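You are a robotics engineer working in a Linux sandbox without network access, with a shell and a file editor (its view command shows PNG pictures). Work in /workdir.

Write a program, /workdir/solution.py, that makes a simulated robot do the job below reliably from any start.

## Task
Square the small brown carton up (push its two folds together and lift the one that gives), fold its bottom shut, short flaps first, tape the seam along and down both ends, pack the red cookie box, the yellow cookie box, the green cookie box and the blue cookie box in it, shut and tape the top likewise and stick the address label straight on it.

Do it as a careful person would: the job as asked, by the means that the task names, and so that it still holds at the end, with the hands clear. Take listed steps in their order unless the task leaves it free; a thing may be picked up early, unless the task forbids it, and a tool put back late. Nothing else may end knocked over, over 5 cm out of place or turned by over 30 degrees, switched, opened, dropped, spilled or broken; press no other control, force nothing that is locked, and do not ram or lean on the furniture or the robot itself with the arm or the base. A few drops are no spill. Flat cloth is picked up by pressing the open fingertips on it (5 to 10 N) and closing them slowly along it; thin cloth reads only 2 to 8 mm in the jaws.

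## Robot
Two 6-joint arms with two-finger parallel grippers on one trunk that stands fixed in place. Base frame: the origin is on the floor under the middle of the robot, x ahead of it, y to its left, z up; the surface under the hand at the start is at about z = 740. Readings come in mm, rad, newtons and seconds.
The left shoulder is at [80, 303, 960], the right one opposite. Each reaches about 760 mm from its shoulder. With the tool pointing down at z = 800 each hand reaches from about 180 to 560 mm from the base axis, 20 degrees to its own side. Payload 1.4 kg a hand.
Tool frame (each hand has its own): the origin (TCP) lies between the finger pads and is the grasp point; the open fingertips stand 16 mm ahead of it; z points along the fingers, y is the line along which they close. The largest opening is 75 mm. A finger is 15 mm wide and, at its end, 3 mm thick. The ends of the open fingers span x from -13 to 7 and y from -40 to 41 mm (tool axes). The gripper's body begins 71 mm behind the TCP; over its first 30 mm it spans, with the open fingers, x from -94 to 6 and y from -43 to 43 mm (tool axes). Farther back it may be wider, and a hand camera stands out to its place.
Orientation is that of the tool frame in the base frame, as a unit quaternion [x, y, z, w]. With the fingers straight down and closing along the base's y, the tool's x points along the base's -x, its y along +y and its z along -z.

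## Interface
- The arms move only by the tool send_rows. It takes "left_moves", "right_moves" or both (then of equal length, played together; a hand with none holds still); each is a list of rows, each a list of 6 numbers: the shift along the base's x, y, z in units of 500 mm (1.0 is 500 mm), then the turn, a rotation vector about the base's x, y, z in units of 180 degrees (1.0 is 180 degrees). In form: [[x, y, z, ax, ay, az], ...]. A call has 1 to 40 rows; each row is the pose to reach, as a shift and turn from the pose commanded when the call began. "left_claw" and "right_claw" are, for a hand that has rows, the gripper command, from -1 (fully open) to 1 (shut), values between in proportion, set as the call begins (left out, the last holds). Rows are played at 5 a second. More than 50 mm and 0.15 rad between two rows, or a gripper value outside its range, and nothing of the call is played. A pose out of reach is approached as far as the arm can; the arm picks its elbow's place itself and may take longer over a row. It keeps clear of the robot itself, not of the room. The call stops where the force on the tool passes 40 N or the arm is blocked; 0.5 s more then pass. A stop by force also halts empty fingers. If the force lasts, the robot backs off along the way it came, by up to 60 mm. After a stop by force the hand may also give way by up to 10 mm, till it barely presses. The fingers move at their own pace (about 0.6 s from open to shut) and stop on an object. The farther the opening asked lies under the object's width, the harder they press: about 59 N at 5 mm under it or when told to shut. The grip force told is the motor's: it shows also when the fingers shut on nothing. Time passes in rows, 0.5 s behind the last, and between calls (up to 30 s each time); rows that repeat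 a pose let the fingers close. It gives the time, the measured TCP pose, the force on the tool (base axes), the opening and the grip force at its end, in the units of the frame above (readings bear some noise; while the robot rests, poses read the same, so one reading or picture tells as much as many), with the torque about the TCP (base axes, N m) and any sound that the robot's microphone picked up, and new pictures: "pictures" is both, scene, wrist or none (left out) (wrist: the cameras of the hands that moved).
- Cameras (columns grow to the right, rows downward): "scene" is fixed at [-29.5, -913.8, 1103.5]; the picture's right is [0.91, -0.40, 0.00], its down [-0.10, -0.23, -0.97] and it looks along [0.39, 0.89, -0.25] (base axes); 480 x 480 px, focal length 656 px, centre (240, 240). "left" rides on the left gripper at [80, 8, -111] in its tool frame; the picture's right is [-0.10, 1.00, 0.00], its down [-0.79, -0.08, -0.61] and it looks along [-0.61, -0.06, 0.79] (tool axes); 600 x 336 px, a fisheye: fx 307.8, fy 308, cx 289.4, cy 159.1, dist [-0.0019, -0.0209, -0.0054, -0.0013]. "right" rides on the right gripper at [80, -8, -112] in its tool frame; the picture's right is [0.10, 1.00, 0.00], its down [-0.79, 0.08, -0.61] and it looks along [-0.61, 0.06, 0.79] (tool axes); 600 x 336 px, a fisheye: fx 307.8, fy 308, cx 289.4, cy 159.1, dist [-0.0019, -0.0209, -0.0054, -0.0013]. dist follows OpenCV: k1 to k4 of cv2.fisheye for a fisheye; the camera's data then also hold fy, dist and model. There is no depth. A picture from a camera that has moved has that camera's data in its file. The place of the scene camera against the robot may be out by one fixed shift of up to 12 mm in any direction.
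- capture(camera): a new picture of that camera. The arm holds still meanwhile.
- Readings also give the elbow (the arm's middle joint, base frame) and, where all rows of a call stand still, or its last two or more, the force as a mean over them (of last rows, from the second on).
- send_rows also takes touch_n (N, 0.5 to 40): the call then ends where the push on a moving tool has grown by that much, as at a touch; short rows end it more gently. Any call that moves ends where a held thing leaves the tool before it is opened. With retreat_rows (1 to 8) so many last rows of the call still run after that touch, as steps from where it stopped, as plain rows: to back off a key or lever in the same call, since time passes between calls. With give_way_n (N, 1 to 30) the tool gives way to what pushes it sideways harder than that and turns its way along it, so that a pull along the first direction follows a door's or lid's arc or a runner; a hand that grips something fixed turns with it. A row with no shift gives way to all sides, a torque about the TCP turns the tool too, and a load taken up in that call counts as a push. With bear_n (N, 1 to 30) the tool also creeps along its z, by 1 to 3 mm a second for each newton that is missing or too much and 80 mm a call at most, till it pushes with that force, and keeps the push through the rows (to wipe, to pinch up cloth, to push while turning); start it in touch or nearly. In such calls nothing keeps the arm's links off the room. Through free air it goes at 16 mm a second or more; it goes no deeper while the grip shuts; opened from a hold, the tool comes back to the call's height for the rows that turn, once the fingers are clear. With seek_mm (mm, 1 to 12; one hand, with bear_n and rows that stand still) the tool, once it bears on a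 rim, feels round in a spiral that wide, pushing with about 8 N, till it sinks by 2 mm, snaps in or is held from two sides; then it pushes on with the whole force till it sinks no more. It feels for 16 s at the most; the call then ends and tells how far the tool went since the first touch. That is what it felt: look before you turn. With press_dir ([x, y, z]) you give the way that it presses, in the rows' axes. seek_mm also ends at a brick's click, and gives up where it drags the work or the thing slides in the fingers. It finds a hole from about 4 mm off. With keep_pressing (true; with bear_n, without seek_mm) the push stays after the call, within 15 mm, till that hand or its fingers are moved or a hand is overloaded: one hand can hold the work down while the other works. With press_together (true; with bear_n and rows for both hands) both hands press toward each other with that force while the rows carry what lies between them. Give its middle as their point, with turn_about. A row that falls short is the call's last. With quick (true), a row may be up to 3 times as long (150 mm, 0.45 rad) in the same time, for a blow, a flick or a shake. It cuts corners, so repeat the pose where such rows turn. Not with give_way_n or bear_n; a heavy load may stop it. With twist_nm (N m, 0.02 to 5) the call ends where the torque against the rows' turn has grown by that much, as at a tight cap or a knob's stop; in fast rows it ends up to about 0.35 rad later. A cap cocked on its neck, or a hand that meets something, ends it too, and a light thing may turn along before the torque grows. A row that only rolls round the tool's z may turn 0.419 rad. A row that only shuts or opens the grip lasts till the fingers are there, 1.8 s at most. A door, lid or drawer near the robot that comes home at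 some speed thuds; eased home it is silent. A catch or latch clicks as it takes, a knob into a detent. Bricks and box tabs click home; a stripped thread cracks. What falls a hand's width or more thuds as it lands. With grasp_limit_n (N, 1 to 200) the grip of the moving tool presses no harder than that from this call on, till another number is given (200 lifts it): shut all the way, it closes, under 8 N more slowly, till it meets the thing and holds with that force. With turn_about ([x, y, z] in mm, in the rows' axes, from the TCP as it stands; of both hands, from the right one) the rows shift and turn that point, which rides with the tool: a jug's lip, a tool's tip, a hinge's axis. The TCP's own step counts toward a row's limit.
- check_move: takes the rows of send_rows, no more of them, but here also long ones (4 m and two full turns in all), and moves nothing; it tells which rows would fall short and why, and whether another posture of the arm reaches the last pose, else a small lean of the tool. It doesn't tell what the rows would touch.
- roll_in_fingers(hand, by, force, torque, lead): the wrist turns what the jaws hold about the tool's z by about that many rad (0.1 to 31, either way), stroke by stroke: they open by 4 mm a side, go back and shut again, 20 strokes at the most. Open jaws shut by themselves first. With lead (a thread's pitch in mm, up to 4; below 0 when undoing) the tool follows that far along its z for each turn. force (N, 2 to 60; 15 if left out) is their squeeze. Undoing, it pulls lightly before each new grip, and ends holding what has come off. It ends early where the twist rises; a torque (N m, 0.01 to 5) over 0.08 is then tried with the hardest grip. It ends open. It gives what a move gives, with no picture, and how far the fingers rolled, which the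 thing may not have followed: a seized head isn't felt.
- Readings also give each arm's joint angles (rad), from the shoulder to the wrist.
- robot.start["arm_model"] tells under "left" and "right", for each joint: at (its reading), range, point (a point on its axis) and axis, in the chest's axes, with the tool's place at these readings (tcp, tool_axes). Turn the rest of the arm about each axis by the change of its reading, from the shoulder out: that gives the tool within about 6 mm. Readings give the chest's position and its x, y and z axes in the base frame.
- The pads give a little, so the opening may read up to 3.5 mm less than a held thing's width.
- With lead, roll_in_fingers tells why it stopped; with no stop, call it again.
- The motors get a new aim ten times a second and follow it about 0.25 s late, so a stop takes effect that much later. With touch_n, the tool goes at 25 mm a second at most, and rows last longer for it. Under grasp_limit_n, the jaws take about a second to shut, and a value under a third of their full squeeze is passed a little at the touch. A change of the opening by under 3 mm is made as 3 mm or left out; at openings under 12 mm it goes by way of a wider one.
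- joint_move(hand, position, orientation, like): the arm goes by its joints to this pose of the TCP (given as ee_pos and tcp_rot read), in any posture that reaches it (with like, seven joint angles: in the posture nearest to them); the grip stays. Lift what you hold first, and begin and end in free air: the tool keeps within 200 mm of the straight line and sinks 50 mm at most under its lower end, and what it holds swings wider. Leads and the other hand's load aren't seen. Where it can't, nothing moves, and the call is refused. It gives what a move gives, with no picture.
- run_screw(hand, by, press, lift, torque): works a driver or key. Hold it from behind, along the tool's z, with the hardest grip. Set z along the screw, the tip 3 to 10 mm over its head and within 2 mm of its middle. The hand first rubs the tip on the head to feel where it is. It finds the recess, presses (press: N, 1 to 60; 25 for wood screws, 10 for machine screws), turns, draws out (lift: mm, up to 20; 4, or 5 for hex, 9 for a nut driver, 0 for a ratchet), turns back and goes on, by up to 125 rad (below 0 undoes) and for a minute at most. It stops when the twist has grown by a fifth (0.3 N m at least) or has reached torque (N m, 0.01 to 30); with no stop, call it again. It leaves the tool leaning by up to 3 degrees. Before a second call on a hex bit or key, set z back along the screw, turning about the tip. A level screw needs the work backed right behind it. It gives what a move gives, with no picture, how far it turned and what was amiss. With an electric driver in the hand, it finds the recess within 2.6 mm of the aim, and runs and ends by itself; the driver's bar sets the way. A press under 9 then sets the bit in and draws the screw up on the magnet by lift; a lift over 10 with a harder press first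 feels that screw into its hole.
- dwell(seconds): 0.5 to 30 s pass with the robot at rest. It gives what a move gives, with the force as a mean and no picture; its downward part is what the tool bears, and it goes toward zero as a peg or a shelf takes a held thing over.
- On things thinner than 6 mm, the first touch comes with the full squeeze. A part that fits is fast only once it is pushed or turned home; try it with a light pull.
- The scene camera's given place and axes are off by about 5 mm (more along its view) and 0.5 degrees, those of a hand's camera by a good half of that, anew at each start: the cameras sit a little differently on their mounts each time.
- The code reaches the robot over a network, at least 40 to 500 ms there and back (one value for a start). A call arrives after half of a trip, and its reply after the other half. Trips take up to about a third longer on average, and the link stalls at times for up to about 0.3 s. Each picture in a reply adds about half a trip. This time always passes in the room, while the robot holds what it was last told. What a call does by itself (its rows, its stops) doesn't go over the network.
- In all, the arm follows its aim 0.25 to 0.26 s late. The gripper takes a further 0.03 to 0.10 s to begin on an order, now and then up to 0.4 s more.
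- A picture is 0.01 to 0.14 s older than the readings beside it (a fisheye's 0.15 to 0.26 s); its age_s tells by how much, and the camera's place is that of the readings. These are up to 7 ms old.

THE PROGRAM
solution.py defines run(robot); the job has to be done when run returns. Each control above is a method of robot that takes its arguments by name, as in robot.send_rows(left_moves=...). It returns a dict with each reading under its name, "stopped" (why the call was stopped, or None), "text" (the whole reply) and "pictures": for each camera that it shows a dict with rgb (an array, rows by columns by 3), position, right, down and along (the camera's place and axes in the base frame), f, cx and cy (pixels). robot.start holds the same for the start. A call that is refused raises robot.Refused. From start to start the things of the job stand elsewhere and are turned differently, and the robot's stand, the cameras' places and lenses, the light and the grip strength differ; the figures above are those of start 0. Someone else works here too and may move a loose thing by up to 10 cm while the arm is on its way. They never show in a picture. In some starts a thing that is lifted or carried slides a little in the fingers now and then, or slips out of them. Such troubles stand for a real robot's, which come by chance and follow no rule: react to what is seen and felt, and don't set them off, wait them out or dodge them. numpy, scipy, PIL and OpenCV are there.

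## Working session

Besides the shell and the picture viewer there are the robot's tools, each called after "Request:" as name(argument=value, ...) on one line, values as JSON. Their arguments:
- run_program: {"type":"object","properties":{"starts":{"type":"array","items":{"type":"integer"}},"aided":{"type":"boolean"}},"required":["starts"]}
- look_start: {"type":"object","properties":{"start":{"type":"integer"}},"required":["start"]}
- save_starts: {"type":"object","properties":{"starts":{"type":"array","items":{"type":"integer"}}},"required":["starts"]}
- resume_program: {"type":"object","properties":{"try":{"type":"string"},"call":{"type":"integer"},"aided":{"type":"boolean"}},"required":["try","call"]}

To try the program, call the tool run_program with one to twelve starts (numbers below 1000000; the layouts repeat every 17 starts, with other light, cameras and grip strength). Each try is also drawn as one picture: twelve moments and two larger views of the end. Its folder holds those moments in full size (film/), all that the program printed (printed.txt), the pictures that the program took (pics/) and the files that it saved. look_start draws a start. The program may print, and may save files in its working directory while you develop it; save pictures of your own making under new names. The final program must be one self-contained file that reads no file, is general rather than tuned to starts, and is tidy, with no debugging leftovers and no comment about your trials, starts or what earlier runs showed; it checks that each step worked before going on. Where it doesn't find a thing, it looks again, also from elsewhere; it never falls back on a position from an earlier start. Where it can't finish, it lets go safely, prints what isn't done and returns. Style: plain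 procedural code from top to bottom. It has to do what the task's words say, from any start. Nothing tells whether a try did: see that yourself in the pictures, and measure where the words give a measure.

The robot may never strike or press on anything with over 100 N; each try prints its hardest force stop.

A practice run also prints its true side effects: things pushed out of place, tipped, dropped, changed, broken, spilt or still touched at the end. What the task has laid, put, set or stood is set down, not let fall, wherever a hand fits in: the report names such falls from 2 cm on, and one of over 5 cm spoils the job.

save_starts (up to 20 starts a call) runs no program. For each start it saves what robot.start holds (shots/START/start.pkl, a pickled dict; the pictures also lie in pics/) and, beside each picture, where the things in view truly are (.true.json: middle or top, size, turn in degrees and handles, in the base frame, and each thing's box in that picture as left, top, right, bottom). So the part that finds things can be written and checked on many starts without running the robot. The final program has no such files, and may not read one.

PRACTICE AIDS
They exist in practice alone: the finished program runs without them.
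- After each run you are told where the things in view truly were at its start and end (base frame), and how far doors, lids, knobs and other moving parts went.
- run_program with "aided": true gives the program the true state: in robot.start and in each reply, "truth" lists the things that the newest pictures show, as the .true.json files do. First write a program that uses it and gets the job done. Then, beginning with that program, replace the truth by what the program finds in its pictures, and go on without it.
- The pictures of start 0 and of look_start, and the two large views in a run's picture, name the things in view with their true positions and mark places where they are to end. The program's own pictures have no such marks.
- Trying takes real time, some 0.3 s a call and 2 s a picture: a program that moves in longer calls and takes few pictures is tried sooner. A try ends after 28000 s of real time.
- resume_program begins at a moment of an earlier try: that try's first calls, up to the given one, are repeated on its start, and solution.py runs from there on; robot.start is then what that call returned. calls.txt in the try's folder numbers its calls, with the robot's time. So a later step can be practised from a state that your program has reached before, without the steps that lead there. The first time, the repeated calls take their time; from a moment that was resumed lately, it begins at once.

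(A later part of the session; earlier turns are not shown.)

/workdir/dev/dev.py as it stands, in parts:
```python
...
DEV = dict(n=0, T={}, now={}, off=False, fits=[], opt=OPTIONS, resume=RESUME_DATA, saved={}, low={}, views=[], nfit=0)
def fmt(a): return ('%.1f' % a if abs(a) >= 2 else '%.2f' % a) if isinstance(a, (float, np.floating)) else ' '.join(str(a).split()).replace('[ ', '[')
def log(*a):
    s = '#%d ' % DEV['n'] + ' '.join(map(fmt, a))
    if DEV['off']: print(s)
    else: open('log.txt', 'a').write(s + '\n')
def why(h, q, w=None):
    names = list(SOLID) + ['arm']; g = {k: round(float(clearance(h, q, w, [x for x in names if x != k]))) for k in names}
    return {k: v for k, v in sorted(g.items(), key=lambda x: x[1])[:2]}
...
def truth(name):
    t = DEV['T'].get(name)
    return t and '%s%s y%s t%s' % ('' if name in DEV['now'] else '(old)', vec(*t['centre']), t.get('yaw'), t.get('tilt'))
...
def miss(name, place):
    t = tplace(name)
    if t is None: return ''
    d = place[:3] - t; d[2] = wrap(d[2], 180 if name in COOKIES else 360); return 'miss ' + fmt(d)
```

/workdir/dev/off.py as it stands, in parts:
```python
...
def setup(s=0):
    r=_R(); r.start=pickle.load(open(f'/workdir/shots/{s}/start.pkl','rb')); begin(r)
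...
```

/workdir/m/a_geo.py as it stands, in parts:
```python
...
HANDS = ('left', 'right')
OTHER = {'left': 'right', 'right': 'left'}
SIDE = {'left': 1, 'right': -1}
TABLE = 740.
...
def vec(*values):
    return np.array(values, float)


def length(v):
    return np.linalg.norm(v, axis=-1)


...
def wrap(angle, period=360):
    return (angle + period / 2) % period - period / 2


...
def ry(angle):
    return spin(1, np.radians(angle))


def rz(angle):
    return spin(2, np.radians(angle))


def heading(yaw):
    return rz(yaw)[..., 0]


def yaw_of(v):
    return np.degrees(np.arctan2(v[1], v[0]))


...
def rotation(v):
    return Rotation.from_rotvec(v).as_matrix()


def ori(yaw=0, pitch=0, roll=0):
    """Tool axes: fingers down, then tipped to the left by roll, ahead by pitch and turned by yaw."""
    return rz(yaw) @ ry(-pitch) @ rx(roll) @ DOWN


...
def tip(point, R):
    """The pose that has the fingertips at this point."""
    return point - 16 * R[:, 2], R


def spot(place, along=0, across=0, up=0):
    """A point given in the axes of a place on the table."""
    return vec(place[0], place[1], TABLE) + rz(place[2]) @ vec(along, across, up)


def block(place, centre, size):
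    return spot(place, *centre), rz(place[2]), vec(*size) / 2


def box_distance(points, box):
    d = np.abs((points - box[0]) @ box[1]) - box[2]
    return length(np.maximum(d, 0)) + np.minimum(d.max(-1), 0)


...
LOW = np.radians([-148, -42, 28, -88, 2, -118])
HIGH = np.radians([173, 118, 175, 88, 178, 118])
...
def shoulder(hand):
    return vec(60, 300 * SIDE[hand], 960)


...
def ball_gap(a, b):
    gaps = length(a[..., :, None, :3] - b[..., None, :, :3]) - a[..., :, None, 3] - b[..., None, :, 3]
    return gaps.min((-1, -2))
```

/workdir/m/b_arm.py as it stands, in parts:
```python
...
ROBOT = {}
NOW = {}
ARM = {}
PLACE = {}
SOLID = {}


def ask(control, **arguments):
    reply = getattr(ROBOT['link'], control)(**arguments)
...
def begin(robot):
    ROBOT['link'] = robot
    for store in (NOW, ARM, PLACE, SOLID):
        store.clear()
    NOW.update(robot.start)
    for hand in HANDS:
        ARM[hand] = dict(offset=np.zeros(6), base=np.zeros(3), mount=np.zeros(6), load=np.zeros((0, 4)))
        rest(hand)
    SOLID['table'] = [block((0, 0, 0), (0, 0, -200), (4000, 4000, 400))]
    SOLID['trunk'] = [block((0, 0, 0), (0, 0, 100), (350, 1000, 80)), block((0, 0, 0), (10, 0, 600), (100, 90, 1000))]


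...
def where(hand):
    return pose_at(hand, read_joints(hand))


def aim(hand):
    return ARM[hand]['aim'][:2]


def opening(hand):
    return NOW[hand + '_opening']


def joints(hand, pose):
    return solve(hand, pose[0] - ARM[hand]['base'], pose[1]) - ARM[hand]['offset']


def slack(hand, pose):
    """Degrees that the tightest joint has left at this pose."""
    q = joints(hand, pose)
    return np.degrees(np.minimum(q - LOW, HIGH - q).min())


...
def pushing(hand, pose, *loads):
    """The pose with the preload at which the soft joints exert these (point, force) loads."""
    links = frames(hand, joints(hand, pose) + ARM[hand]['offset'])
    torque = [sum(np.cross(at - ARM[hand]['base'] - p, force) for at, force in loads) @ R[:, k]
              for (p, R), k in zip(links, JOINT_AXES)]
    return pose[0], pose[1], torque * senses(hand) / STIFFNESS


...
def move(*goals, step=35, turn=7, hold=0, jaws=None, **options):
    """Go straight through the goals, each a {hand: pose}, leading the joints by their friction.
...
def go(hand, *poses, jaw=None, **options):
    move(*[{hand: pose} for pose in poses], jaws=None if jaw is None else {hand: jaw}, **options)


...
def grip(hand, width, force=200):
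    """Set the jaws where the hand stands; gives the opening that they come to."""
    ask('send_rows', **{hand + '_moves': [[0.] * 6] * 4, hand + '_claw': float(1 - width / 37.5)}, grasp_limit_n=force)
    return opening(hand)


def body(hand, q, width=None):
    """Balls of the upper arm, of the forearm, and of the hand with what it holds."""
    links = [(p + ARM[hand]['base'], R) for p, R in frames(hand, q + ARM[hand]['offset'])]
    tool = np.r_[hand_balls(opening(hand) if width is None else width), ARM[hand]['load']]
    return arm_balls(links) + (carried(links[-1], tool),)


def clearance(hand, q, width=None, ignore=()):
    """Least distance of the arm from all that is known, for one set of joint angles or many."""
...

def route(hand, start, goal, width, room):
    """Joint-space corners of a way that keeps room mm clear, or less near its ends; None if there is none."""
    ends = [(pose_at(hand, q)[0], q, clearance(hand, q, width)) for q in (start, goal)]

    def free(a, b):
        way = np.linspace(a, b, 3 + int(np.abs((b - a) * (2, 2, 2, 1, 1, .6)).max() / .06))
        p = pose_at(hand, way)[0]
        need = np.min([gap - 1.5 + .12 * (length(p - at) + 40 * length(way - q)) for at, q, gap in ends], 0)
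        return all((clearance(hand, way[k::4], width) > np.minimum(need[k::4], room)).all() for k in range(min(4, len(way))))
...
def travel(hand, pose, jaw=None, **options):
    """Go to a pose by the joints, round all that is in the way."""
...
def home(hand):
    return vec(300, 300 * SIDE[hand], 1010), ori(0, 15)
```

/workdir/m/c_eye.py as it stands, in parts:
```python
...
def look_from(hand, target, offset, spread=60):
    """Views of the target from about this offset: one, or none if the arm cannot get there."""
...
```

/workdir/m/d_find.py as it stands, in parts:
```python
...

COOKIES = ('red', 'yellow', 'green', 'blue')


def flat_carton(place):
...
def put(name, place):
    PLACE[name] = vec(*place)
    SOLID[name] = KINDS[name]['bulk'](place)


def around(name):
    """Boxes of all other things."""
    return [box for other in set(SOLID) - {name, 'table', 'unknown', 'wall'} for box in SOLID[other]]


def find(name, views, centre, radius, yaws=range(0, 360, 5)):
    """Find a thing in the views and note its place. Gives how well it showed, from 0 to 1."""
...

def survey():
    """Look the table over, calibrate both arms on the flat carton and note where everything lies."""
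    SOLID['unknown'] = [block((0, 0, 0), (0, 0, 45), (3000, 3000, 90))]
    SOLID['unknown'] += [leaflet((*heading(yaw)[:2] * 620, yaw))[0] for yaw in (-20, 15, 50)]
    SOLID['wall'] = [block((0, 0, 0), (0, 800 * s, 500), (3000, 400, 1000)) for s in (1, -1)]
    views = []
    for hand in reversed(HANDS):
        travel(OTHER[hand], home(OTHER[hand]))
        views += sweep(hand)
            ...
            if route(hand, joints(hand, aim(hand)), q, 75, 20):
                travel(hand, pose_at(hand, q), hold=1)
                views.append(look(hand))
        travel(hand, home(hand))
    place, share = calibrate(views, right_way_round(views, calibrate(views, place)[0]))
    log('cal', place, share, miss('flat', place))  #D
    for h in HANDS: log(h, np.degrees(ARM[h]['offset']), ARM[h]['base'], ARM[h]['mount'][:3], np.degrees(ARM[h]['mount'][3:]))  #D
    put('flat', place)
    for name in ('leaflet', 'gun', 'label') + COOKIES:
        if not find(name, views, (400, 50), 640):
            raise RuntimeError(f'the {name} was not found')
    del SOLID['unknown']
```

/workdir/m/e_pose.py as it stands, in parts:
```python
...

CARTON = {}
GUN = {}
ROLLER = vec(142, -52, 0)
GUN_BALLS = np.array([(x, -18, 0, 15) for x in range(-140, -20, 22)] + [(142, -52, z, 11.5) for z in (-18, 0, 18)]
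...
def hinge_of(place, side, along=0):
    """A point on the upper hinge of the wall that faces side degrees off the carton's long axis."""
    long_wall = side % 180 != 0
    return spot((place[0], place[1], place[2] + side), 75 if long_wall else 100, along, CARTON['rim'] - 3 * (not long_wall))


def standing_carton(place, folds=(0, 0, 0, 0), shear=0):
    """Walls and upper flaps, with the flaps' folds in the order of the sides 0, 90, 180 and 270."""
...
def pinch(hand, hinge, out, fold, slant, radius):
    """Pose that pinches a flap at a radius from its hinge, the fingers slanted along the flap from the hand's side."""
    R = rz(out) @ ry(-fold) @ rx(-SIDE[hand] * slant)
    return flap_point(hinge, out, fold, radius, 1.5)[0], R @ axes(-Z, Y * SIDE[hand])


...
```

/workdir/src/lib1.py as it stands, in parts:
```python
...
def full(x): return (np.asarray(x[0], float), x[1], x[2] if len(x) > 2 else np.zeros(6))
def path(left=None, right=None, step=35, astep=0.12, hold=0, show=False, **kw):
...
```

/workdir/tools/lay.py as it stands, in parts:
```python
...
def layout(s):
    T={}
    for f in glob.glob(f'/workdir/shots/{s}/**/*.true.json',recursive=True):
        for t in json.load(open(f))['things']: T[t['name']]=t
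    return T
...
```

```bash
cd /workdir && python3 - <<'E'
s=open('m/d_find.py').read()
s=s.replace('''def survey():''','''def sight(name):
    """Look at a thing again: from near by, from elsewhere and at last all over the table."""
    target = spot(PLACE[name])
    hand = min(HANDS, key=lambda h: length(target - shoulder(h)))
    views = []
    for turn in (0, 60, -60):
        views += look_from(hand, target, heading(yaw_of(shoulder(hand) - target) + turn) * 130 + Z * 300)
        if views and find(name, views, target, 150) > SURE:
            return PLACE[name]
    for hand in HANDS:
        travel(OTHER[hand], home(OTHER[hand]))
        for x, y in ((300, 430), (520, 350), (520, 80), (330, 120)):
            views += look_from(hand, vec(x, y * SIDE[hand], TABLE), vec(-100, 0, 330))
    if find(name, views, (400, 50), 640) > SURE:
        return PLACE[name]
    raise RuntimeError(f'the {name} was not found')


def survey():''')
s=s.replace('''    for name in ('leaflet', 'gun', 'label') + COOKIES:
        if not find(name, views, (400, 50), 640):
            raise RuntimeError(f'the {name} was not found')
    del SOLID['unknown']
''','''    for name in ('leaflet', 'gun', 'label') + COOKIES:
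        PLACE[name] = place
        if find(name, views, (400, 50), 640) < SURE:
            sight(name)
    del SOLID['unknown']
    corners = [spot(PLACE[name], u * a, n * b)[:2] for u in (1, -1) for n in (1, -1) for name, a, b in
               [('flat', 175, 125), ('gun', 130, 40), ('label', 40, 60), ('leaflet', 0, 215)] + [(c, 50, 40) for c in COOKIES]]
    PLACE['top'] = cv2.convexHull(np.float32(corners))
    GUN['home'] = PLACE['gun']


def on_table(point):
    """How far a point lies inside the part of the table that things were seen to stand on."""
    return cv2.pointPolygonTest(PLACE['top'], point[:2].tolist(), True)
''')
s=s.replace("COOKIES = ('red', 'yellow', 'green', 'blue')\n","COOKIES = ('red', 'yellow', 'green', 'blue')\nSURE = .42\n")
open('m/d_find.py','w').write(s)
s=open('m/e_pose.py').read()
s=s.replace("CARTON = {}\nGUN = {}\n","RIGHT, FAR, LEFT, NEAR = 0, 90, 180, 270\n")
open('m/e_pose.py','w').write(s)
s=open('m/b_arm.py').read()
s=s.replace("SOLID = {}\n","SOLID = {}\nCARTON = {}\nGUN = {}\n").replace("(NOW, ARM, PLACE, SOLID)","(NOW, ARM, PLACE, SOLID, CARTON, GUN)")
s=s.replace('''def route(hand''','''def fits(hand, poses, width, ignore=(), room=5, spare=4):
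    """Whether the arm reaches all these poses and is clear there."""
    return (all(slack(hand, pose) > spare for pose in poses)
            and clearance(hand, np.array([joints(hand, pose) for pose in poses]), width, ignore).min() > room)


def route(hand''')
open('m/b_arm.py','w').write(s)
s=open('m/a_geo.py').read()
s=s.replace('''def spot(place''','''def above(pose, height):
    return pose[0] + Z * height, pose[1]


def behind(pose, distance):
    return pose[0] - pose[1][:, 2] * distance, pose[1]


def spot(place''')
open('m/a_geo.py','w').write(s)
E
cat > m/f_cookie.py <<'E'
# ---------------------------------------------------------------- moving cookie boxes about

PACK_PITCH = -8


def cookie_pose(place, turn, pitch, roll=0):
    return tip(spot(place, up=21), ori(place[2] + turn, pitch, roll))


def cookie_grips(hand, name, place, pitches=(PACK_PITCH, 5, 18, 30, 42, 54), rolls=(0, 8, -8, 16, -16, 25, -25), spare=4):
    """The (turn, pitch, roll) with which a hand can take a cookie box at this place, plain ones first."""
    for style in [(turn, pitch, roll) for roll in rolls for pitch in pitches for turn in (0, 180)]:
        pose = cookie_pose(place, *style)
        if fits(hand, (pose, above(pose, 45)), 75, (name, 'arm'), spare + 1, spare):
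            yield style


def take_cookie(hand, name, style):
    """Grasp and lift a cookie box; False if it has moved or did not come along."""
    travel(hand, above(cookie_pose(PLACE[name], *style), 45), jaw=75, hold=1)
    before = PLACE[name]
    if find(name, [look(hand)], before, 30, before[2] + np.arange(-10, 11, 5)) < SURE:
        sight(name)
        return False
    pose = cookie_pose(PLACE[name], *style)
    go(hand, above(pose, 30), pose, step=15, hold=1)
    if grip(hand, 0, 15) > 46:
        go(hand, above(cookie_pose(PLACE[name], *style), 50), step=20)
    log('took', name, style, opening(hand), truth(name))  #D
    if not 46 < opening(hand) < 58:
        grip(hand, 75)
        go(hand, above(pose, 45))
        sight(name)
        return False
    R = ori(0, style[1])
    ARM[hand]['load'] = np.array([(*(vec(u, n, -2) @ R + 16 * Z), 22) for u in (-26, 0, 26) for n in (-11, 11)])
    del SOLID[name]
    return True


def drop_load(hand):
    ARM[hand]['load'] = np.zeros((0, 4))


def free_places(name):
    """Places on the table with room for a cookie box, those near the left hand first."""
    places = np.random.default_rng(0).uniform((200, -250, 0), (720, 520, 180), (2500, 3))
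    centres = np.c_[places[:, :2], np.full(len(places), TABLE + 10)]
    places = places[np.min([box_distance(centres, box) for box in around(name)], 0) > 66]
    return sorted((place for place in places if on_table(place) > 20), key=lambda place: length(place[:2] - (410, 400)))


def carry_plan(name, hands, wanted):
    """A hand, its grip and the pose at which it sets the cookie box down on a wanted place; or None."""
    for hand in hands:
        styles = list(cookie_grips(hand, name, PLACE[name]))
        for place in filter(wanted, free_places(name) if styles else []):
            for style in styles[:4]:
                for end in cookie_grips(hand, name, place, style[1:2], (0,)):
                    return hand, style, place, cookie_pose(place, *end)
    return None


def rearrange(name, settled, wanted):
    """Carry a cookie box to a wanted place, if need be from one hand to the other, until its place is settled."""
    for _ in range(6):
        if settled(PLACE[name]):
            return
        plan = carry_plan(name, ('left',), wanted) or carry_plan(
            name, HANDS, lambda place: any(cookie_grips('left', name, place, rolls=(0,), spare=8)))
        if plan is None:
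            break
        hand, style, place, pose = plan
        log('carry', name, PLACE[name], hand, style, place)  #D
        travel(OTHER[hand], home(OTHER[hand]))
        if take_cookie(hand, name, style):
            travel(hand, above(pose, 45))
            go(hand, above(pose, 1), step=12, hold=1)
            grip(hand, 75)
            drop_load(hand)
            put(name, place)
            go(hand, above(pose, 45), hold=1)
            if find(name, [look(hand)], place, 40) < SURE:
                sight(name)
    raise RuntimeError(f'the {name} cookie box could not be moved to a good place')


def packable(name, place, spare=4):
    return any(cookie_grips('left', name, place, (PACK_PITCH,), (0, 8, -8), spare))


def make_room():
    """Move the cookie boxes off the part of the table where the carton is worked on."""
    def clear(place, margin):
        return box_distance(spot(place), block((410, 0, 0), (0, 0, 0), (290, 540, 100))) > margin

    for name in sorted(COOKIES, key=lambda name: PLACE[name][0]):
        rearrange(name, lambda place: clear(place, 30) and place[1] > 180 and any(cookie_grips('left', name, place)),
                  lambda place: clear(place, 50) and place[1] > 300 and packable(name, place, 7))


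E
cat > m/g_open.py <<'E'
# ---------------------------------------------------------------- squaring the carton up

def work_x():
    """How far ahead the carton is worked on: as far as the leaflet leaves room."""
    edge = np.array([vec(125, y, TABLE) for y in range(-180, 260, 40)])
    return max([x for x in range(380, 421, 5) if box_distance(edge + X * x, SOLID['leaflet'][0]).min() > 22] + [375])


def see_flat():
    before = PLACE['flat']
    place = sight('flat')
    if abs(wrap(place[2] - before[2])) > 90:
        put('flat', place + (0, 0, 180))
    return PLACE['flat']


def anchor_pose(place, push=0, back=0):
    """The left fingers on the table, against the fold that stays down."""
    point = spot(place, -180 - back, 0, 1)
    return pushing('left', tip(point, ori(place[2] + 90, 8, -35)), (point, heading(place[2]) * push - Z))


def lifter_pose(place, angle, push=0, press=0, back=0):
    """The right fingers round the fold that gives, with the short wall raised by this angle."""
    sin, cos = np.sin(np.radians(angle)), np.cos(np.radians(angle))
    point = spot(place, 25 + 150 * cos + max(-3, (3 - 11 * cos) / max(sin, .3)) + back, 0, max(150 * sin - 7, 1.5))
    R = ori(place[2] + 90, 12, 30)
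    return pushing('right', tip(point + 14 * R[:, 1], R), (point, -heading(place[2]) * push - Z * press))


def slide_flat(goal):
    """One stroke toward the goal, with the fingertips of both hands pressed on the flat carton."""
    start = PLACE['flat']
    turn = np.clip(wrap(goal[2] - start[2]), -50, 50)

    def poses(s, height=10, force=0):
        yaw, both = turn * (s - .5), {}
        for hand in HANDS:
            point = spot((*(start + (goal - start) * s)[:2], yaw), 25, 95 * SIDE[hand], height)
            both[hand] = pushing(hand, tip(point, ori(yaw, 0, -10 * SIDE[hand])), (point, -Z * force))
        return both

    for hand in HANDS:
        travel(hand, poses(0, 45)[hand], jaw=0)
    move(poses(0, 8, 6), step=12, hold=1)
    move(*[poses(s, 8, 6) for s in np.linspace(.2, 1.03, 5)], step=12, turn=4, hold=1)
    move(poses(1, 10), poses(1, 70))
    put('flat', (*goal[:2], start[2] + turn))


def lay_flat_straight():
    """Slide the flat carton to where both hands get at its folds."""
    places = [vec(work_x(), y, -90) for y in range(10, 91, 10)]
    goal = next((place for place in places if fits('right', [lifter_pose(place, 0, back=25)], 28, ('flat', 'table', 'arm'), 18)
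                 and min(box_distance(spot(place, 175, n, 5), box) for n in range(-125, 126, 25) for box in SOLID['gun']) > 25),
                places[-1])
    for _ in range(8):
        place = see_flat()
        if length((place - goal)[:2] * (1.5, 1)) < 18 and abs(wrap(place[2] - goal[2])) < 6:
            return
        slide_flat(goal)
    raise RuntimeError('the flat carton could not be laid straight')


def lying_carton(x):
    """Boxes of the open tube; x is the place of the flat carton and the angle of its short walls."""
    lean = heading(x[2]) * np.cos(np.radians(x[3])) + Z * np.sin(np.radians(x[3]))
    ends = [(spot(x, u, 0, 3) + 75 * lean, rz(x[2]) @ ry(-x[3]), vec(75, 122, 1.5)) for u in (-176.5, 26.5)]
    return ends + [(spot(x, -75, 0, z) + up * lean, rz(x[2]), vec(100, 125, 1.5)) for z, up in ((1.5, 0), (4.5, 150))]


def square_up():
    """Push the folds together, lift the one that gives and bend it past square so that the tube stays open."""
    place = PLACE['flat']
    travel('left', above(anchor_pose(place, back=12), 40), jaw=0)
    travel('right', above(lifter_pose(place, 0, back=22), 40), jaw=28)
    move({'left': anchor_pose(place, back=12), 'right': lifter_pose(place, 0, back=22)}, step=12, hold=1)
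    for angle, push, press in ((0, 0, 1), (0, 4, 1), (1, 8, 1), (1, 14, 1), (4, 14, 0), (7, 14, 0), (10, 14, 0), (14, 12, 1),
                               (22, 9, 1.5), (35, 7, 2), (50, 5, 2.5), (70, 4, 3), (85, 3, 5), (96, 3, 8)):
        move({'left': anchor_pose(place, push), 'right': lifter_pose(place, angle, push, press)}, step=8, hold=1)
        state(angle)  #D
    go('left', above(anchor_pose(place, back=50), 70), above(anchor_pose(place, back=90), 170))
    go('right', *[lifter_pose(place, angle, 1, press) for angle, press in ((108, 7), (120, 5), (128, 4), (136, 3))], step=10, hold=2)
    state(136)  #D
    go('right', *[lifter_pose(place, angle) for angle in (135, 120, 105, 92)], above(lifter_pose(place, 92, back=40), 30), step=10)
    state('off')  #D
    SOLID['flat'] = lying_carton((*place, 85))
    views = look_from('right', spot(place, -60, -60, 80), vec(-190, -150, 230))
    x, share = fit(views, 'brown', lying_carton, (*place, 85), vec(10, 10, 5, 15), lambda x: around('flat'), (25, 12, 6, 4))
    log('tube', x, share, miss('flat', x))  #D
    PLACE['flat'], SOLID['flat'] = x[:3], lying_carton(x)
    CARTON['angle'] = x[3]
    if share < SURE or x[3] < 65:
        raise RuntimeError('the carton did not stay open')


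def stand_on_its_top():
    """Take the tube by its upper bottom flap, swing it upright in the air and set it down bottom up."""
    place, angle = PLACE['flat'], np.radians(CARTON['angle'])
    hinge = spot(place, -75 + 150 * np.cos(angle) + 40, -50, 3 + 150 * np.sin(angle))
    CARTON.update(rim=175, work=vec(work_x(), -15, -87))
    end = hinge_of(CARTON['work'], FAR, -40)
    pose = pinch('right', hinge, place[2] + 90, 80, 22, 40)
    travel('right', behind(above(pose, -8), 75), jaw=45)
    go('right', above(pose, -6), step=15, hold=1)
    if not .4 < grip('right', 0) < 6:
        raise RuntimeError('the fingers missed the flap')
    state('pinched')  #D
    del SOLID['flat']
    way = []
    for s, height in ((0, 205), (.25, 238), (.5, 246), (.75, 232), (1, 195)):
        point = hinge + (end - hinge) * s
        way.append(pinch('right', vec(*point[:2], TABLE + height), place[2] + 90 + wrap(CARTON['work'][2] - place[2]) * s, 80 * (1 - s), 22, 40))
    go('right', *way, step=20, turn=5, hold=1)
    state('turned')  #D
    go('right', pinch('right', end, CARTON['work'][2] + 90, 0, 22, 40), step=8, hold=1)
    CARTON.update(place=CARTON['work'], folds=[0, 0, 0, 0])
    SOLID['carton'] = standing_carton(CARTON['place'])
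    state('down')  #D


E
cat > m/z_run.py <<'E'
STEPS = [('finding the things', survey), ('making room', make_room), ('laying the carton straight', lay_flat_straight),
         ('squaring the carton up', square_up), ('standing it bottom up', stand_on_its_top)]


E
cat >> dev/dev.py <<'E'
def tcarton():
    T = DEV['T']
    if 'c left wall' not in T or 'c right wall' not in T: return None
    a, b = vec(*T['c left wall']['centre']), vec(*T['c right wall']['centre']); return (a + b) / 2, yaw_of(b - a)
def state(tag='', hands=HANDS):
    T = DEV['now']; o = []
    for h in hands:
        d = where(h)[0] + 16 * where(h)[1][:, 2] - aim(h)[0] - 16 * aim(h)[1][:, 2]
        o.append('%s d%s F%s w%.0f' % (h[0], fmt(d.round().astype(int)), fmt(np.round(NOW[h + '_ft_force']).astype(int)), opening(h)))
    if 'c left wall' in T and 'c right wall' in T: o.append('mid %s y%.0f' % (fmt(tcarton()[0].round().astype(int)), tcarton()[1]))
    if 'c' in T: o.append('t%s' % T['c']['tilt'])
    w = [T[k]['now'] if k != 'c back wall' else 180 - T[k]['now'] for k in ('c left wall', 'c right wall', 'c back wall') if k in T]
    if w: o.append('th%.0f' % w[0])
    o += [k.split()[1][0].upper() + k.split()[2][0] + '%.0f' % T[k]['now'] for k in sorted(T) if 'flap' in k and abs(T[k]['now']) > 2.5 and (abs(T[k]['now'] - 90) > 2.5 or CARTON.get('rim') == 175 or 'top' in k)]
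    if not DEV.get('dry'): log(tag, *o)
E
cat >> dev/off.py <<'E'
class Dry:
    "a robot that does exactly what it is told"
    def send_rows(self,**a):
        r=dict(NOW,stopped=None,text='')
        for h in HANDS:
            if h+'_moves' in a:
                p,R,_=ARM[h]['sent']; row=np.array(a[h+'_moves'][-1]); p=p+row[:3]*500; R=rotation(row[3:]*np.pi)@R
                r[h+'_ee_pos']=p; r[h+'_tcp_rot']=Rotation.from_matrix(R).as_quat()
                if h in DEV['lastpose']: r[h+'_joint angles']=np.insert(joints(h,DEV['lastpose'][h]),2,0)
            if h+'_claw' in a: r[h+'_opening']=max((1-a[h+'_claw'])*37.5,DEV.get('held',2))
        o=[]
        for h,L in DEV['track'].items():
            q=np.array([joints(h,p) for p in L]); w=r[h+'_opening']; names=list(SOLID)+['arm']
            g={k:round(float(clearance(h,q,w,[x for x in names if x!=k]).min())) for k in names}
            if len(DEV['track'])==2: g['arm']=round(min(float(ball_gap(*[np.concatenate(body(k,joints(k,DEV['track'][k][i]),r[k+'_opening'])) for k in HANDS]))-25 for i in range(len(L))))
            m=np.degrees(np.minimum(q-LOW,HIGH-q).min(0)); g={k:v for k,v in g.items() if v<DEV.get('thr',15) and k not in DEV.get('mute',())}
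            if m.min()<DEV.get('sthr',12) or g: o.append('%s J%d:%.0f %s'%(h[0],m.argmin()+1,m.min(),' '.join('%s=%d'%x for x in g.items())))
        DEV['track']={}
        if o:
            f=[f for f in traceback.extract_stack() if '/m/' in f.filename and 'b_arm' not in f.filename]
            print('  ',f and '%s:%d'%(f[-1].name,f[-1].lineno),' | '.join(o))
        return r
def dry(**k):
    global watch
    ROBOT['link']=Dry(); DEV.update(dry=True,track={},lastpose={},**k)
    def watch(h,pose): DEV['track'].setdefault(h,[]).append(pose); DEV['lastpose'][h]=pose
    for h in HANDS: NOW[h+'_joint angles']=np.insert(joints(h,aim(h)),2,0)
def scene(s,leaf=(680,50,0)):
    sys.path.insert(0,'/workdir/tools'); from lay import layout
    setup(); T=layout(s)
    for c in COOKIES: t=T[c+' cookie box']; put(c,(*t['centre'][:2],t['yaw']))
    t=T.get('red tape gun',dict(centre=(400,-270),yaw=8)); put('gun',(*t['centre'][:2],t['yaw'])); GUN['home']=PLACE['gun']
    t=T['address label']; put('label',(*t['centre'][:2],t['yaw']+90)); put('leaflet',leaf)
    t=T.get('small brown carton',dict(centre=(430,80),yaw=-90)); put('flat',(*spot((*t['centre'][:2],t['yaw']),75)[:2],t['yaw']))
    SOLID['wall']=[block((0,0,0),(0,800*s,500),(3000,400,1000)) for s in (1,-1)]
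    PLACE['top']=cv2.convexHull(np.float32([spot(PLACE[name],u*a,n*b)[:2] for u in (1,-1) for n in (1,-1) for name,a,b in [('flat',175,125),('gun',130,40),('label',40,60),('leaflet',0,215)]+[(c,50,40) for c in COOKIES]]))
    for h in HANDS: ARM[h].update(aim=home(h)+(0,),sent=home(h)+(0,))
E
cat > /tmp/a.py <<'E'
exec(open('/workdir/dev/off.py').read())
def see_flat(): return PLACE['flat']
def look(h): return None
def fit(views,c,shape,start,*a): return vec(*start),1
for s,leaf in ((6,(720,0,0)),(9,(660,125,0))):
    scene(s,leaf); dry(mute=('table','flat')); print('start',s,work_x())
    for c in COOKIES: del SOLID[c]
    lay_flat_straight(); print(PLACE['flat']); square_up(); stand_on_its_top()
E
python3 /tmp/a.py
```

```text
start 6 420
#1 !  arm_model: {'left': {'at': [-0.1665, 0.17366, 0.0, 1.53624, 1.43204, 1.56539, -0.18029], 'range': [[-2.58309, 3.01942], [-1.53589, 2.05949], [0.0, 0.0], [0.03491, 3.05433], [-1.53589, 1.53589], [0.03491, 3.10669], [-2.05949, 2.05949]], 'point': [[60.0, 300.0, -40.9], [79.7, 303.3, 0.0], [79.7, 303.3, 0.0], [124.7, 310.8, 260.0], [372.2, 352.4, 285.5], [411.1, 359.0, 211.5], [372.2, 352.3, 176.2]], 'axis': [[0.0, 0.0, -1.0], [-0.1657, 0.9862, 0.0], [0.0, 0.0, 0.0], [-0.1657, 0.9862, 0.0], [-0.1657, 0.9862, 0.0], [0.9862, 0.1657, -0.0003], [-0.0006, 0.0053, 1.0]], 'slides': [False, False, False, False, False, False, False], 'tcp': [328.3, 352.2, 45.2], 'tool_axes': [[-0.9999, 0.0138, -0.0006], [0.0139, 0.9999, -0.0053], [0.0006, -0.0053, -1.0]]}, 'right': {'at': [0.81594, 0.38659, 0.0, 1.45805, 1.31004, 1.56539, 0.8121], 'range': [[-2.58309, 3.01942], [-1.53589, 2.05949], [0.0, 0.0], [0.03491, 3.05433], [-1.53589, 1.53589], [0.03491, 3.10669], [-2.05949, 2.05949]], 'point': [[60.0, -300.0, -40.9], [73.7, -285.4, 0.0], [73.7, -285.4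, 0.0], [141.9, -212.9, 244.5], [314.6, -29.3, 236.0], [341.0, -1.3, 161.5], [313.5, -30.2, 126.7]], 'axis': [[0.0, 0.0, 1.0], [-0.7283, 0.6852, 0.0], [0.0, 0.0, 0.0], [-0.7283, 0.6852, 0.0], [-0.7283, 0.6852, 0.0], [-0.6851, -0.7283, 0.0132], [-0.013, -0.0059, -0.9999]], 'slides': [False, False, False, False, False, False, False], 'tcp': [267.8, -31.2, -3.7], 'tool_axes': [[-0.9999, -0.0037, 0.013], [-0.0038, 1.0, -0.0058], [-0.013, -0.0059, -0.9999]]}}
#2 !  arm_model: {'left': {'at': [-0.1665, 0.17366, 0.0, 1.53624, 1.43204, 1.56539, -0.18029], 'range': [[-2.58309, 3.01942], [-1.53589, 2.05949], [0.0, 0.0], [0.03491, 3.05433], [-1.53589, 1.53589], [0.03491, 3.10669], [-2.05949, 2.05949]], 'point': [[60.0, 300.0, -40.9], [79.7, 303.3, 0.0], [79.7, 303.3, 0.0], [124.7, 310.8, 260.0], [372.2, 352.4, 285.5], [411.1, 359.0, 211.5], [372.2, 352.3, 176.2]], 'axis': [[0.0, 0.0, -1.0], [-0.1657, 0.9862, 0.0], [0.0, 0.0, 0.0], [-0.1657, 0.9862, 0.0], [-0.1657, 0.9862, 0.0], [0.9862, 0.1657, -0.0003], [-0.0006, 0.0053, 1.0]], 'slides': [False, False, False, False, False, False, False], 'tcp': [328.3, 352.2, 45.2], 'tool_axes': [[-0.9999, 0.0138, -0.0006], [0.0139, 0.9999, -0.0053], [0.0006, -0.0053, -1.0]]}, 'right': {'at': [0.81594, 0.38659, 0.0, 1.45805, 1.31004, 1.56539, 0.8121], 'range': [[-2.58309, 3.01942], [-1.53589, 2.05949], [0.0, 0.0], [0.03491, 3.05433], [-1.53589, 1.53589], [0.03491, 3.10669], [-2.05949, 2.05949]], 'point': [[60.0, -300.0, -40.9], [73.7, -285.4, 0.0], [73.7, -285.4, 0.0], [141.9, -212.9, 244.5], [314.6, -29.3, 236.0], [341.0, -1.3, 161.5], [313.5, -30.2, 126.7]], 'axis': [[0.0, 0.0, 1.0], [-0.7283, 0.6852, 0.0], [0.0, 0.0, 0.0], [-0.7283, 0.6852, 0.0], [-0.7283, 0.6852, 0.0], [-0.6851, -0.7283, 0.0132], [-0.013, -0.0059, -0.9999]], 'slides': [False,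 False, False, False, False, False, False], 'tcp': [267.8, -31.2, -3.7], 'tool_axes': [[-0.9999, -0.0037, 0.013], [-0.0038, 1.0, -0.0058], [-0.013, -0.0059, -0.9999]]}} heard:
#3 !  arm_model: {'left': {'at': [-0.1665, 0.17366, 0.0, 1.53624, 1.43204, 1.56539, -0.18029], 'range': [[-2.58309, 3.01942], [-1.53589, 2.05949], [0.0, 0.0], [0.03491, 3.05433], [-1.53589, 1.53589], [0.03491, 3.10669], [-2.05949, 2.05949]], 'point': [[60.0, 300.0, -40.9], [79.7, 303.3, 0.0], [79.7, 303.3, 0.0], [124.7, 310.8, 260.0], [372.2, 352.4, 285.5], [411.1, 359.0, 211.5], [372.2, 352.3, 176.2]], 'axis': [[0.0, 0.0, -1.0], [-0.1657, 0.9862, 0.0], [0.0, 0.0, 0.0], [-0.1657, 0.9862, 0.0], [-0.1657, 0.9862, 0.0], [0.9862, 0.1657, -0.0003], [-0.0006, 0.0053, 1.0]], 'slides': [False, False, False, False, False, False, False], 'tcp': [328.3, 352.2, 45.2], 'tool_axes': [[-0.9999, 0.0138, -0.0006], [0.0139, 0.9999, -0.0053], [0.0006, -0.0053, -1.0]]}, 'right': {'at': [0.81594, 0.38659, 0.0, 1.45805, 1.31004, 1.56539, 0.8121], 'range': [[-2.58309, 3.01942], [-1.53589, 2.05949], [0.0, 0.0], [0.03491, 3.05433], [-1.53589, 1.53589], [0.03491, 3.10669], [-2.05949, 2.05949]], 'point': [[60.0, -300.0, -40.9], [73.7, -285.4, 0.0], [73.7, -285.4, 0.0], [141.9, -212.9, 244.5], [314.6, -29.3, 236.0], [341.0, -1.3, 161.5], [313.5, -30.2, 126.7]], 'axis': [[0.0, 0.0, 1.0], [-0.7283, 0.6852, 0.0], [0.0, 0.0, 0.0], [-0.7283, 0.6852, 0.0], [-0.7283, 0.6852, 0.0], [-0.6851, -0.7283, 0.0132], [-0.013, -0.0059, -0.9999]], 'slides': [False, False, False, False, False, False, False], 'tcp': [267.8, -31.2, -3.7], 'tool_axes': [[-0.9999, -0.0037, 0.013], [-0.0038, 1.0, -0.0058], [-0.013, -0.0059, -0.9999]]}} heard:
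#4 !  arm_model: {'left': {'at': [-0.1665, 0.17366, 0.0, 1.53624, 1.43204, 1.56539, -0.18029], 'range': [[-2.58309, 3.01942], [-1.53589, 2.05949], [0.0, 0.0], [0.03491, 3.05433], [-1.53589, 1.53589], [0.03491, 3.10669], [-2.05949, 2.05949]], 'point': [[60.0, 300.0, -40.9], [79.7, 303.3, 0.0], [79.7, 303.3, 0.0], [124.7, 310.8, 260.0], [372.2, 352.4, 285.5], [411.1, 359.0, 211.5], [372.2, 352.3, 176.2]], 'axis': [[0.0, 0.0, -1.0], [-0.1657, 0.9862, 0.0], [0.0, 0.0, 0.0], [-0.1657, 0.9862, 0.0], [-0.1657, 0.9862, 0.0], [0.9862, 0.1657, -0.0003], [-0.0006, 0.0053, 1.0]], 'slides': [False, False, False, False, False, False, False], 'tcp': [328.3, 352.2, 45.2], 'tool_axes': [[-0.9999, 0.0138, -0.0006], [0.0139, 0.9999, -0.0053], [0.0006, -0.0053, -1.0]]}, 'right': {'at': [0.81594, 0.38659, 0.0, 1.45805, 1.31004, 1.56539, 0.8121], 'range': [[-2.58309, 3.01942], [-1.53589, 2.05949], [0.0, 0.0], [0.03491, 3.05433], [-1.53589, 1.53589], [0.03491, 3.10669], [-2.05949, 2.05949]], 'point': [[60.0, -300.0, -40.9], [73.7, -285.4, 0.0], [73.7, -285.4, 0.0], [141.9, -212.9, 244.5], [314.6, -29.3, 236.0], [341.0, -1.3, 161.5], [313.5, -30.2, 126.7]], 'axis': [[0.0, 0.0, 1.0], [-0.7283, 0.6852, 0.0], [0.0, 0.0, 0.0], [-0.7283, 0.6852, 0.0], [-0.7283, 0.6852, 0.0], [-0.6851, -0.7283, 0.0132], [-0.013, -0.0059, -0.9999]], 'slides': [False, False, False, False, False, False, False], 'tcp': [267.8, -31.2, -3.7], 'tool_axes': [[-0.9999, -0.0037, 0.013], [-0.0038, 1.0, -0.0058], [-0.013, -0.0059, -0.9999]]}} heard:
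#5 !  arm_model: {'left': {'at': [-0.1665, 0.17366, 0.0, 1.53624, 1.43204, 1.56539, -0.18029], 'range': [[-2.58309, 3.01942], [-1.53589, 2.05949], [0.0, 0.0], [0.03491, 3.05433], [-1.53589, 1.53589], [0.03491, 3.10669], [-2.05949, 2.05949]], 'point': [[60.0, 300.0, -40.9], [79.7, 303.3, 0.0], [79.7, 303.3, 0.0], [124.7, 310.8, 260.0], [372.2, 352.4, 285.5], [411.1, 359.0, 211.5], [372.2, 352.3, 176.2]], 'axis': [[0.0, 0.0, -1.0], [-0.1657, 0.9862, 0.0], [0.0, 0.0, 0.0], [-0.1657, 0.9862, 0.0], [-0.1657, 0.9862, 0.0], [0.9862, 0.1657, -0.0003], [-0.0006, 0.0053, 1.0]], 'slides': [False, False, False, False, False, False, False], 'tcp': [328.3, 352.2, 45.2], 'tool_axes': [[-0.9999, 0.0138, -0.0006], [0.0139, 0.9999, -0.0053], [0.0006, -0.0053, -1.0]]}, 'right': {'at': [0.81594, 0.38659, 0.0, 1.45805, 1.31004, 1.56539, 0.8121], 'range': [[-2.58309, 3.01942], [-1.53589, 2.05949], [0.0, 0.0], [0.03491, 3.05433], [-1.53589, 1.53589], [0.03491, 3.10669], [-2.05949, 2.05949]], 'point': [[60.0, -300.0, -40.9], [73.7, -285.4, 0.0], [73.7, -285.4, 0.0], [141.9, -212.9, 244.5], [314.6, -29.3, 236.0], [341.0, -1.3, 161.5], [313.5, -30.2, 126.7]], 'axis': [[0.0, 0.0, 1.0], [-0.7283, 0.6852, 0.0], [0.0, 0.0, 0.0], [-0.7283, 0.6852, 0.0], [-0.7283, 0.6852, 0.0], [-0.6851, -0.7283, 0.0132], [-0.013, -0.0059, -0.9999]], 'slides': [False, False, False, False, False, False, False], 'tcp': [267.8, -31.2, -3.7], 'tool_axes': [[-0.9999, -0.0037, 0.013], [-0.0038, 1.0, -0.0058], [-0.013, -0.0059, -0.9999]]}} heard:
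[420.  90. -90.]
#6 !  arm_model: {'left': {'at': [-0.1665, 0.17366, 0.0, 1.53624, 1.43204, 1.56539, -0.18029], 'range': [[-2.58309, 3.01942], [-1.53589, 2.05949], [0.0, 0.0], [0.03491, 3.05433], [-1.53589, 1.53589], [0.03491, 3.10669], [-2.05949, 2.05949]], 'point': [[60.0, 300.0, -40.9], [79.7, 303.3, 0.0], [79.7, 303.3, 0.0], [124.7, 310.8, 260.0], [372.2, 352.4, 285.5], [411.1, 359.0, 211.5], [372.2, 352.3, 176.2]], 'axis': [[0.0, 0.0, -1.0], [-0.1657, 0.9862, 0.0], [0.0, 0.0, 0.0], [-0.1657, 0.9862, 0.0], [-0.1657, 0.9862, 0.0], [0.9862, 0.1657, -0.0003], [-0.0006, 0.0053, 1.0]], 'slides': [False, False, False, False, False, False, False], 'tcp': [328.3, 352.2, 45.2], 'tool_axes': [[-0.9999, 0.0138, -0.0006], [0.0139, 0.9999, -0.0053], [0.0006, -0.0053, -1.0]]}, 'right': {'at': [0.81594, 0.38659, 0.0, 1.45805, 1.31004, 1.56539, 0.8121], 'range': [[-2.58309, 3.01942], [-1.53589, 2.05949], [0.0, 0.0], [0.03491, 3.05433], [-1.53589, 1.53589], [0.03491, 3.10669], [-2.05949, 2.05949]], 'point': [[60.0, -300.0, -40.9], [73.7, -285.4, 0.0], [73.7, -285.4, 0.0], [141.9, -212.9, 244.5], [314.6, -29.3, 236.0], [341.0, -1.3, 161.5], [313.5, -30.2, 126.7]], 'axis': [[0.0, 0.0, 1.0], [-0.7283, 0.6852, 0.0], [0.0, 0.0, 0.0], [-0.7283, 0.6852, 0.0], [-0.7283, 0.6852, 0.0], [-0.6851, -0.7283, 0.0132], [-0.013, -0.0059, -0.9999]], 'slides': [False, False, False, False, False, False, False], 'tcp': [267.8, -31.2, -3.7], 'tool_axes': [[-0.9999, -0.0037, 0.013], [-0.0038, 1.0, -0.0058], [-0.013, -0.0059, -0.9999]]}} heard:
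#7 !  arm_model: {'left': {'at': [-0.1665, 0.17366, 0.0, 1.53624, 1.43204, 1.56539, -0.18029], 'range': [[-2.58309, 3.01942], [-1.53589, 2.05949], [0.0, 0.0], [0.03491, 3.05433], [-1.53589, 1.53589], [0.03491, 3.10669], [-2.05949, 2.05949]], 'point': [[60.0, 300.0, -40.9], [79.7, 303.3, 0.0], [79.7, 303.3, 0.0], [124.7, 310.8, 260.0], [372.2, 352.4, 285.5], [411.1, 359.0, 211.5], [372.2, 352.3, 176.2]], 'axis': [[0.0, 0.0, -1.0], [-0.1657, 0.9862, 0.0], [0.0, 0.0, 0.0], [-0.1657, 0.9862, 0.0], [-0.1657, 0.9862, 0.0], [0.9862, 0.1657, -0.0003], [-0.0006, 0.0053, 1.0]], 'slides': [False, False, False, False, False, False, False], 'tcp': [328.3, 352.2, 45.2], 'tool_axes': [[-0.9999, 0.0138, -0.0006], [0.0139, 0.9999, -0.0053], [0.0006, -0.0053, -1.0]]}, 'right': {'at': [0.81594, 0.38659, 0.0, 1.45805, 1.31004, 1.56539, 0.8121], 'range': [[-2.58309, 3.01942], [-1.53589, 2.05949], [0.0, 0.0], [0.03491, 3.05433], [-1.53589, 1.53589], [0.03491, 3.10669], [-2.05949, 2.05949]], 'point': [[60.0, -300.0, -40.9], [73.7, -285.4, 0.0], [73.7, -285.4, 0.0], [141.9, -212.9, 244.5], [314.6, -29.3, 236.0], [341.0, -1.3, 161.5], [313.5, -30.2, 126.7]], 'axis': [[0.0, 0.0, 1.0], [-0.7283, 0.6852, 0.0], [0.0, 0.0, 0.0], [-0.7283, 0.6852, 0.0], [-0.7283, 0.6852, 0.0], [-0.6851, -0.7283, 0.0132], [-0.013, -0.0059, -0.9999]], 'slides': [False, False, False, False, False, False, False], 'tcp': [267.8, -31.2, -3.7], 'tool_axes': [[-0.9999, -0.0037, 0.013], [-0.0038, 1.0, -0.0058], [-0.013, -0.0059, -0.9999]]}} heard:
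   square_up:77 r J5:63 gun=-11
#8 !  arm_model: {'left': {'at': [-0.1665, 0.17366, 0.0, 1.53624, 1.43204, 1.56539, -0.18029], 'range': [[-2.58309, 3.01942], [-1.53589, 2.05949], [0.0, 0.0], [0.03491, 3.05433], [-1.53589, 1.53589], [0.03491, 3.10669], [-2.05949, 2.05949]], 'point': [[60.0, 300.0, -40.9], [79.7, 303.3, 0.0], [79.7, 303.3, 0.0], [124.7, 310.8, 260.0], [372.2, 352.4, 285.5], [411.1, 359.0, 211.5], [372.2, 352.3, 176.2]], 'axis': [[0.0, 0.0, -1.0], [-0.1657, 0.9862, 0.0], [0.0, 0.0, 0.0], [-0.1657, 0.9862, 0.0], [-0.1657, 0.9862, 0.0], [0.9862, 0.1657, -0.0003], [-0.0006, 0.0053, 1.0]], 'slides': [False, False, False, False, False, False, False], 'tcp': [328.3, 352.2, 45.2], 'tool_axes': [[-0.9999, 0.0138, -0.0006], [0.0139, 0.9999, -0.0053], [0.0006, -0.0053, -1.0]]}, 'right': {'at': [0.81594, 0.38659, 0.0, 1.45805, 1.31004, 1.56539, 0.8121], 'range': [[-2.58309, 3.01942], [-1.53589, 2.05949], [0.0, 0.0], [0.03491, 3.05433], [-1.53589, 1.53589], [0.03491, 3.10669], [-2.05949, 2.05949]], 'point': [[60.0, -300.0, -40.9], [73.7, -285.4, 0.0], [73.7, -285.4, 0.0], [141.9, -212.9, 244.5], [314.6, -29.3, 236.0], [341.0, -1.3, 161.5], [313.5, -30.2, 126.7]], 'axis': [[0.0, 0.0, 1.0], [-0.7283, 0.6852, 0.0], [0.0, 0.0, 0.0], [-0.7283, 0.6852, 0.0], [-0.7283, 0.6852, 0.0], [-0.6851, -0.7283, 0.0132], [-0.013, -0.0059, -0.9999]], 'slides': [False, False, False, False, False, False, False], 'tcp': [267.8, -31.2, -3.7], 'tool_axes': [[-0.9999, -0.0037, 0.013], [-0.0038, 1.0, -0.0058], [-0.013, -0.0059, -0.9999]]}} heard:
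   square_up:80 r J5:63 gun=-10
#9 !  arm_model: {'left': {'at': [-0.1665, 0.17366, 0.0, 1.53624, 1.43204, 1.56539, -0.18029], 'range': [[-2.58309, 3.01942], [-1.53589, 2.05949], [0.0, 0.0], [0.03491, 3.05433], [-1.53589, 1.53589], [0.03491, 3.10669], [-2.05949, 2.05949]], 'point': [[60.0, 300.0, -40.9], [79.7, 303.3, 0.0], [79.7, 303.3, 0.0], [124.7, 310.8, 260.0], [372.2, 352.4, 285.5], [411.1, 359.0, 211.5], [372.2, 352.3, 176.2]], 'axis': [[0.0, 0.0, -1.0], [-0.1657, 0.9862, 0.0], [0.0, 0.0, 0.0], [-0.1657, 0.9862, 0.0], [-0.1657, 0.9862, 0.0], [0.9862, 0.1657, -0.0003], [-0.0006, 0.0053, 1.0]], 'slides': [False, False, False, False, False, False, False], 'tcp': [328.3, 352.2, 45.2], 'tool_axes': [[-0.9999, 0.0138, -0.0006], [0.0139, 0.9999, -0.0053], [0.0006, -0.0053, -1.0]]}, 'right': {'at': [0.81594, 0.38659, 0.0, 1.45805, 1.31004, 1.56539, 0.8121], 'range': [[-2.58309, 3.01942], [-1.53589, 2.05949], [0.0, 0.0], [0.03491, 3.05433], [-1.53589, 1.53589], [0.03491, 3.10669], [-2.05949, 2.05949]], 'point': [[60.0, -300.0, -40.9], [73.7, -285.4, 0.0], [73.7, -285.4, 0.0], [141.9, -212.9, 244.5], [314.6, -29.3, 236.0], [341.0, -1.3, 161.5], [313.5, -30.2, 126.7]], 'axis': [[0.0, 0.0, 1.0], [-0.7283, 0.6852, 0.0], [0.0, 0.0, 0.0], [-0.7283, 0.6852, 0.0], [-0.7283, 0.6852, 0.0], [-0.6851, -0.7283, 0.0132], [-0.013, -0.0059, -0.9999]], 'slides': [False, False, False, False, False, False, False], 'tcp': [267.8, -31.2, -3.7], 'tool_axes': [[-0.9999, -0.0037, 0.013], [-0.0038, 1.0, -0.0058], [-0.013, -0.0059, -0.9999]]}} heard:
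   square_up:80 r J5:64 gun=-2
#10 !  arm_model: {'left': {'at': [-0.1665, 0.17366, 0.0, 1.53624, 1.43204, 1.56539, -0.18029], 'range': [[-2.58309, 3.01942], [-1.53589, 2.05949], [0.0, 0.0], [0.03491, 3.05433], [-1.53589, 1.53589], [0.03491, 3.10669], [-2.05949, 2.05949]], 'point': [[60.0, 300.0, -40.9], [79.7, 303.3, 0.0], [79.7, 303.3, 0.0], [124.7, 310.8, 260.0], [372.2, 352.4, 285.5], [411.1, 359.0, 211.5], [372.2, 352.3, 176.2]], 'axis': [[0.0, 0.0, -1.0], [-0.1657, 0.9862, 0.0], [0.0, 0.0, 0.0], [-0.1657, 0.9862, 0.0], [-0.1657, 0.9862, 0.0], [0.9862, 0.1657, -0.0003], [-0.0006, 0.0053, 1.0]], 'slides': [False, False, False, False, False, False, False], 'tcp': [328.3, 352.2, 45.2], 'tool_axes': [[-0.9999, 0.0138, -0.0006], [0.0139, 0.9999, -0.0053], [0.0006, -0.0053, -1.0]]}, 'right': {'at': [0.81594, 0.38659, 0.0, 1.45805, 1.31004, 1.56539, 0.8121], 'range': [[-2.58309, 3.01942], [-1.53589, 2.05949], [0.0, 0.0], [0.03491, 3.05433], [-1.53589, 1.53589], [0.03491, 3.10669], [-2.05949, 2.05949]], 'point': [[60.0, -300.0, -40.9], [73.7, -285.4, 0.0], [73.7, -285.4, 0.0], [141.9, -212.9, 244.5], [314.6, -29.3, 236.0], [341.0, -1.3, 161.5], [313.5, -30.2, 126.7]], 'axis': [[0.0, 0.0, 1.0], [-0.7283, 0.6852, 0.0], [0.0, 0.0, 0.0], [-0.7283, 0.6852, 0.0], [-0.7283, 0.6852, 0.0], [-0.6851, -0.7283, 0.0132], [-0.013, -0.0059, -0.9999]], 'slides': [False, False, False, False, False, False, False], 'tcp': [267.8, -31.2, -3.7], 'tool_axes': [[-0.9999, -0.0037, 0.013], [-0.0038, 1.0, -0.0058], [-0.013, -0.0059, -0.9999]]}} heard:
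< truncated lines 16-30 >
...58], [-0.013, -0.0059, -0.9999]]}} heard:
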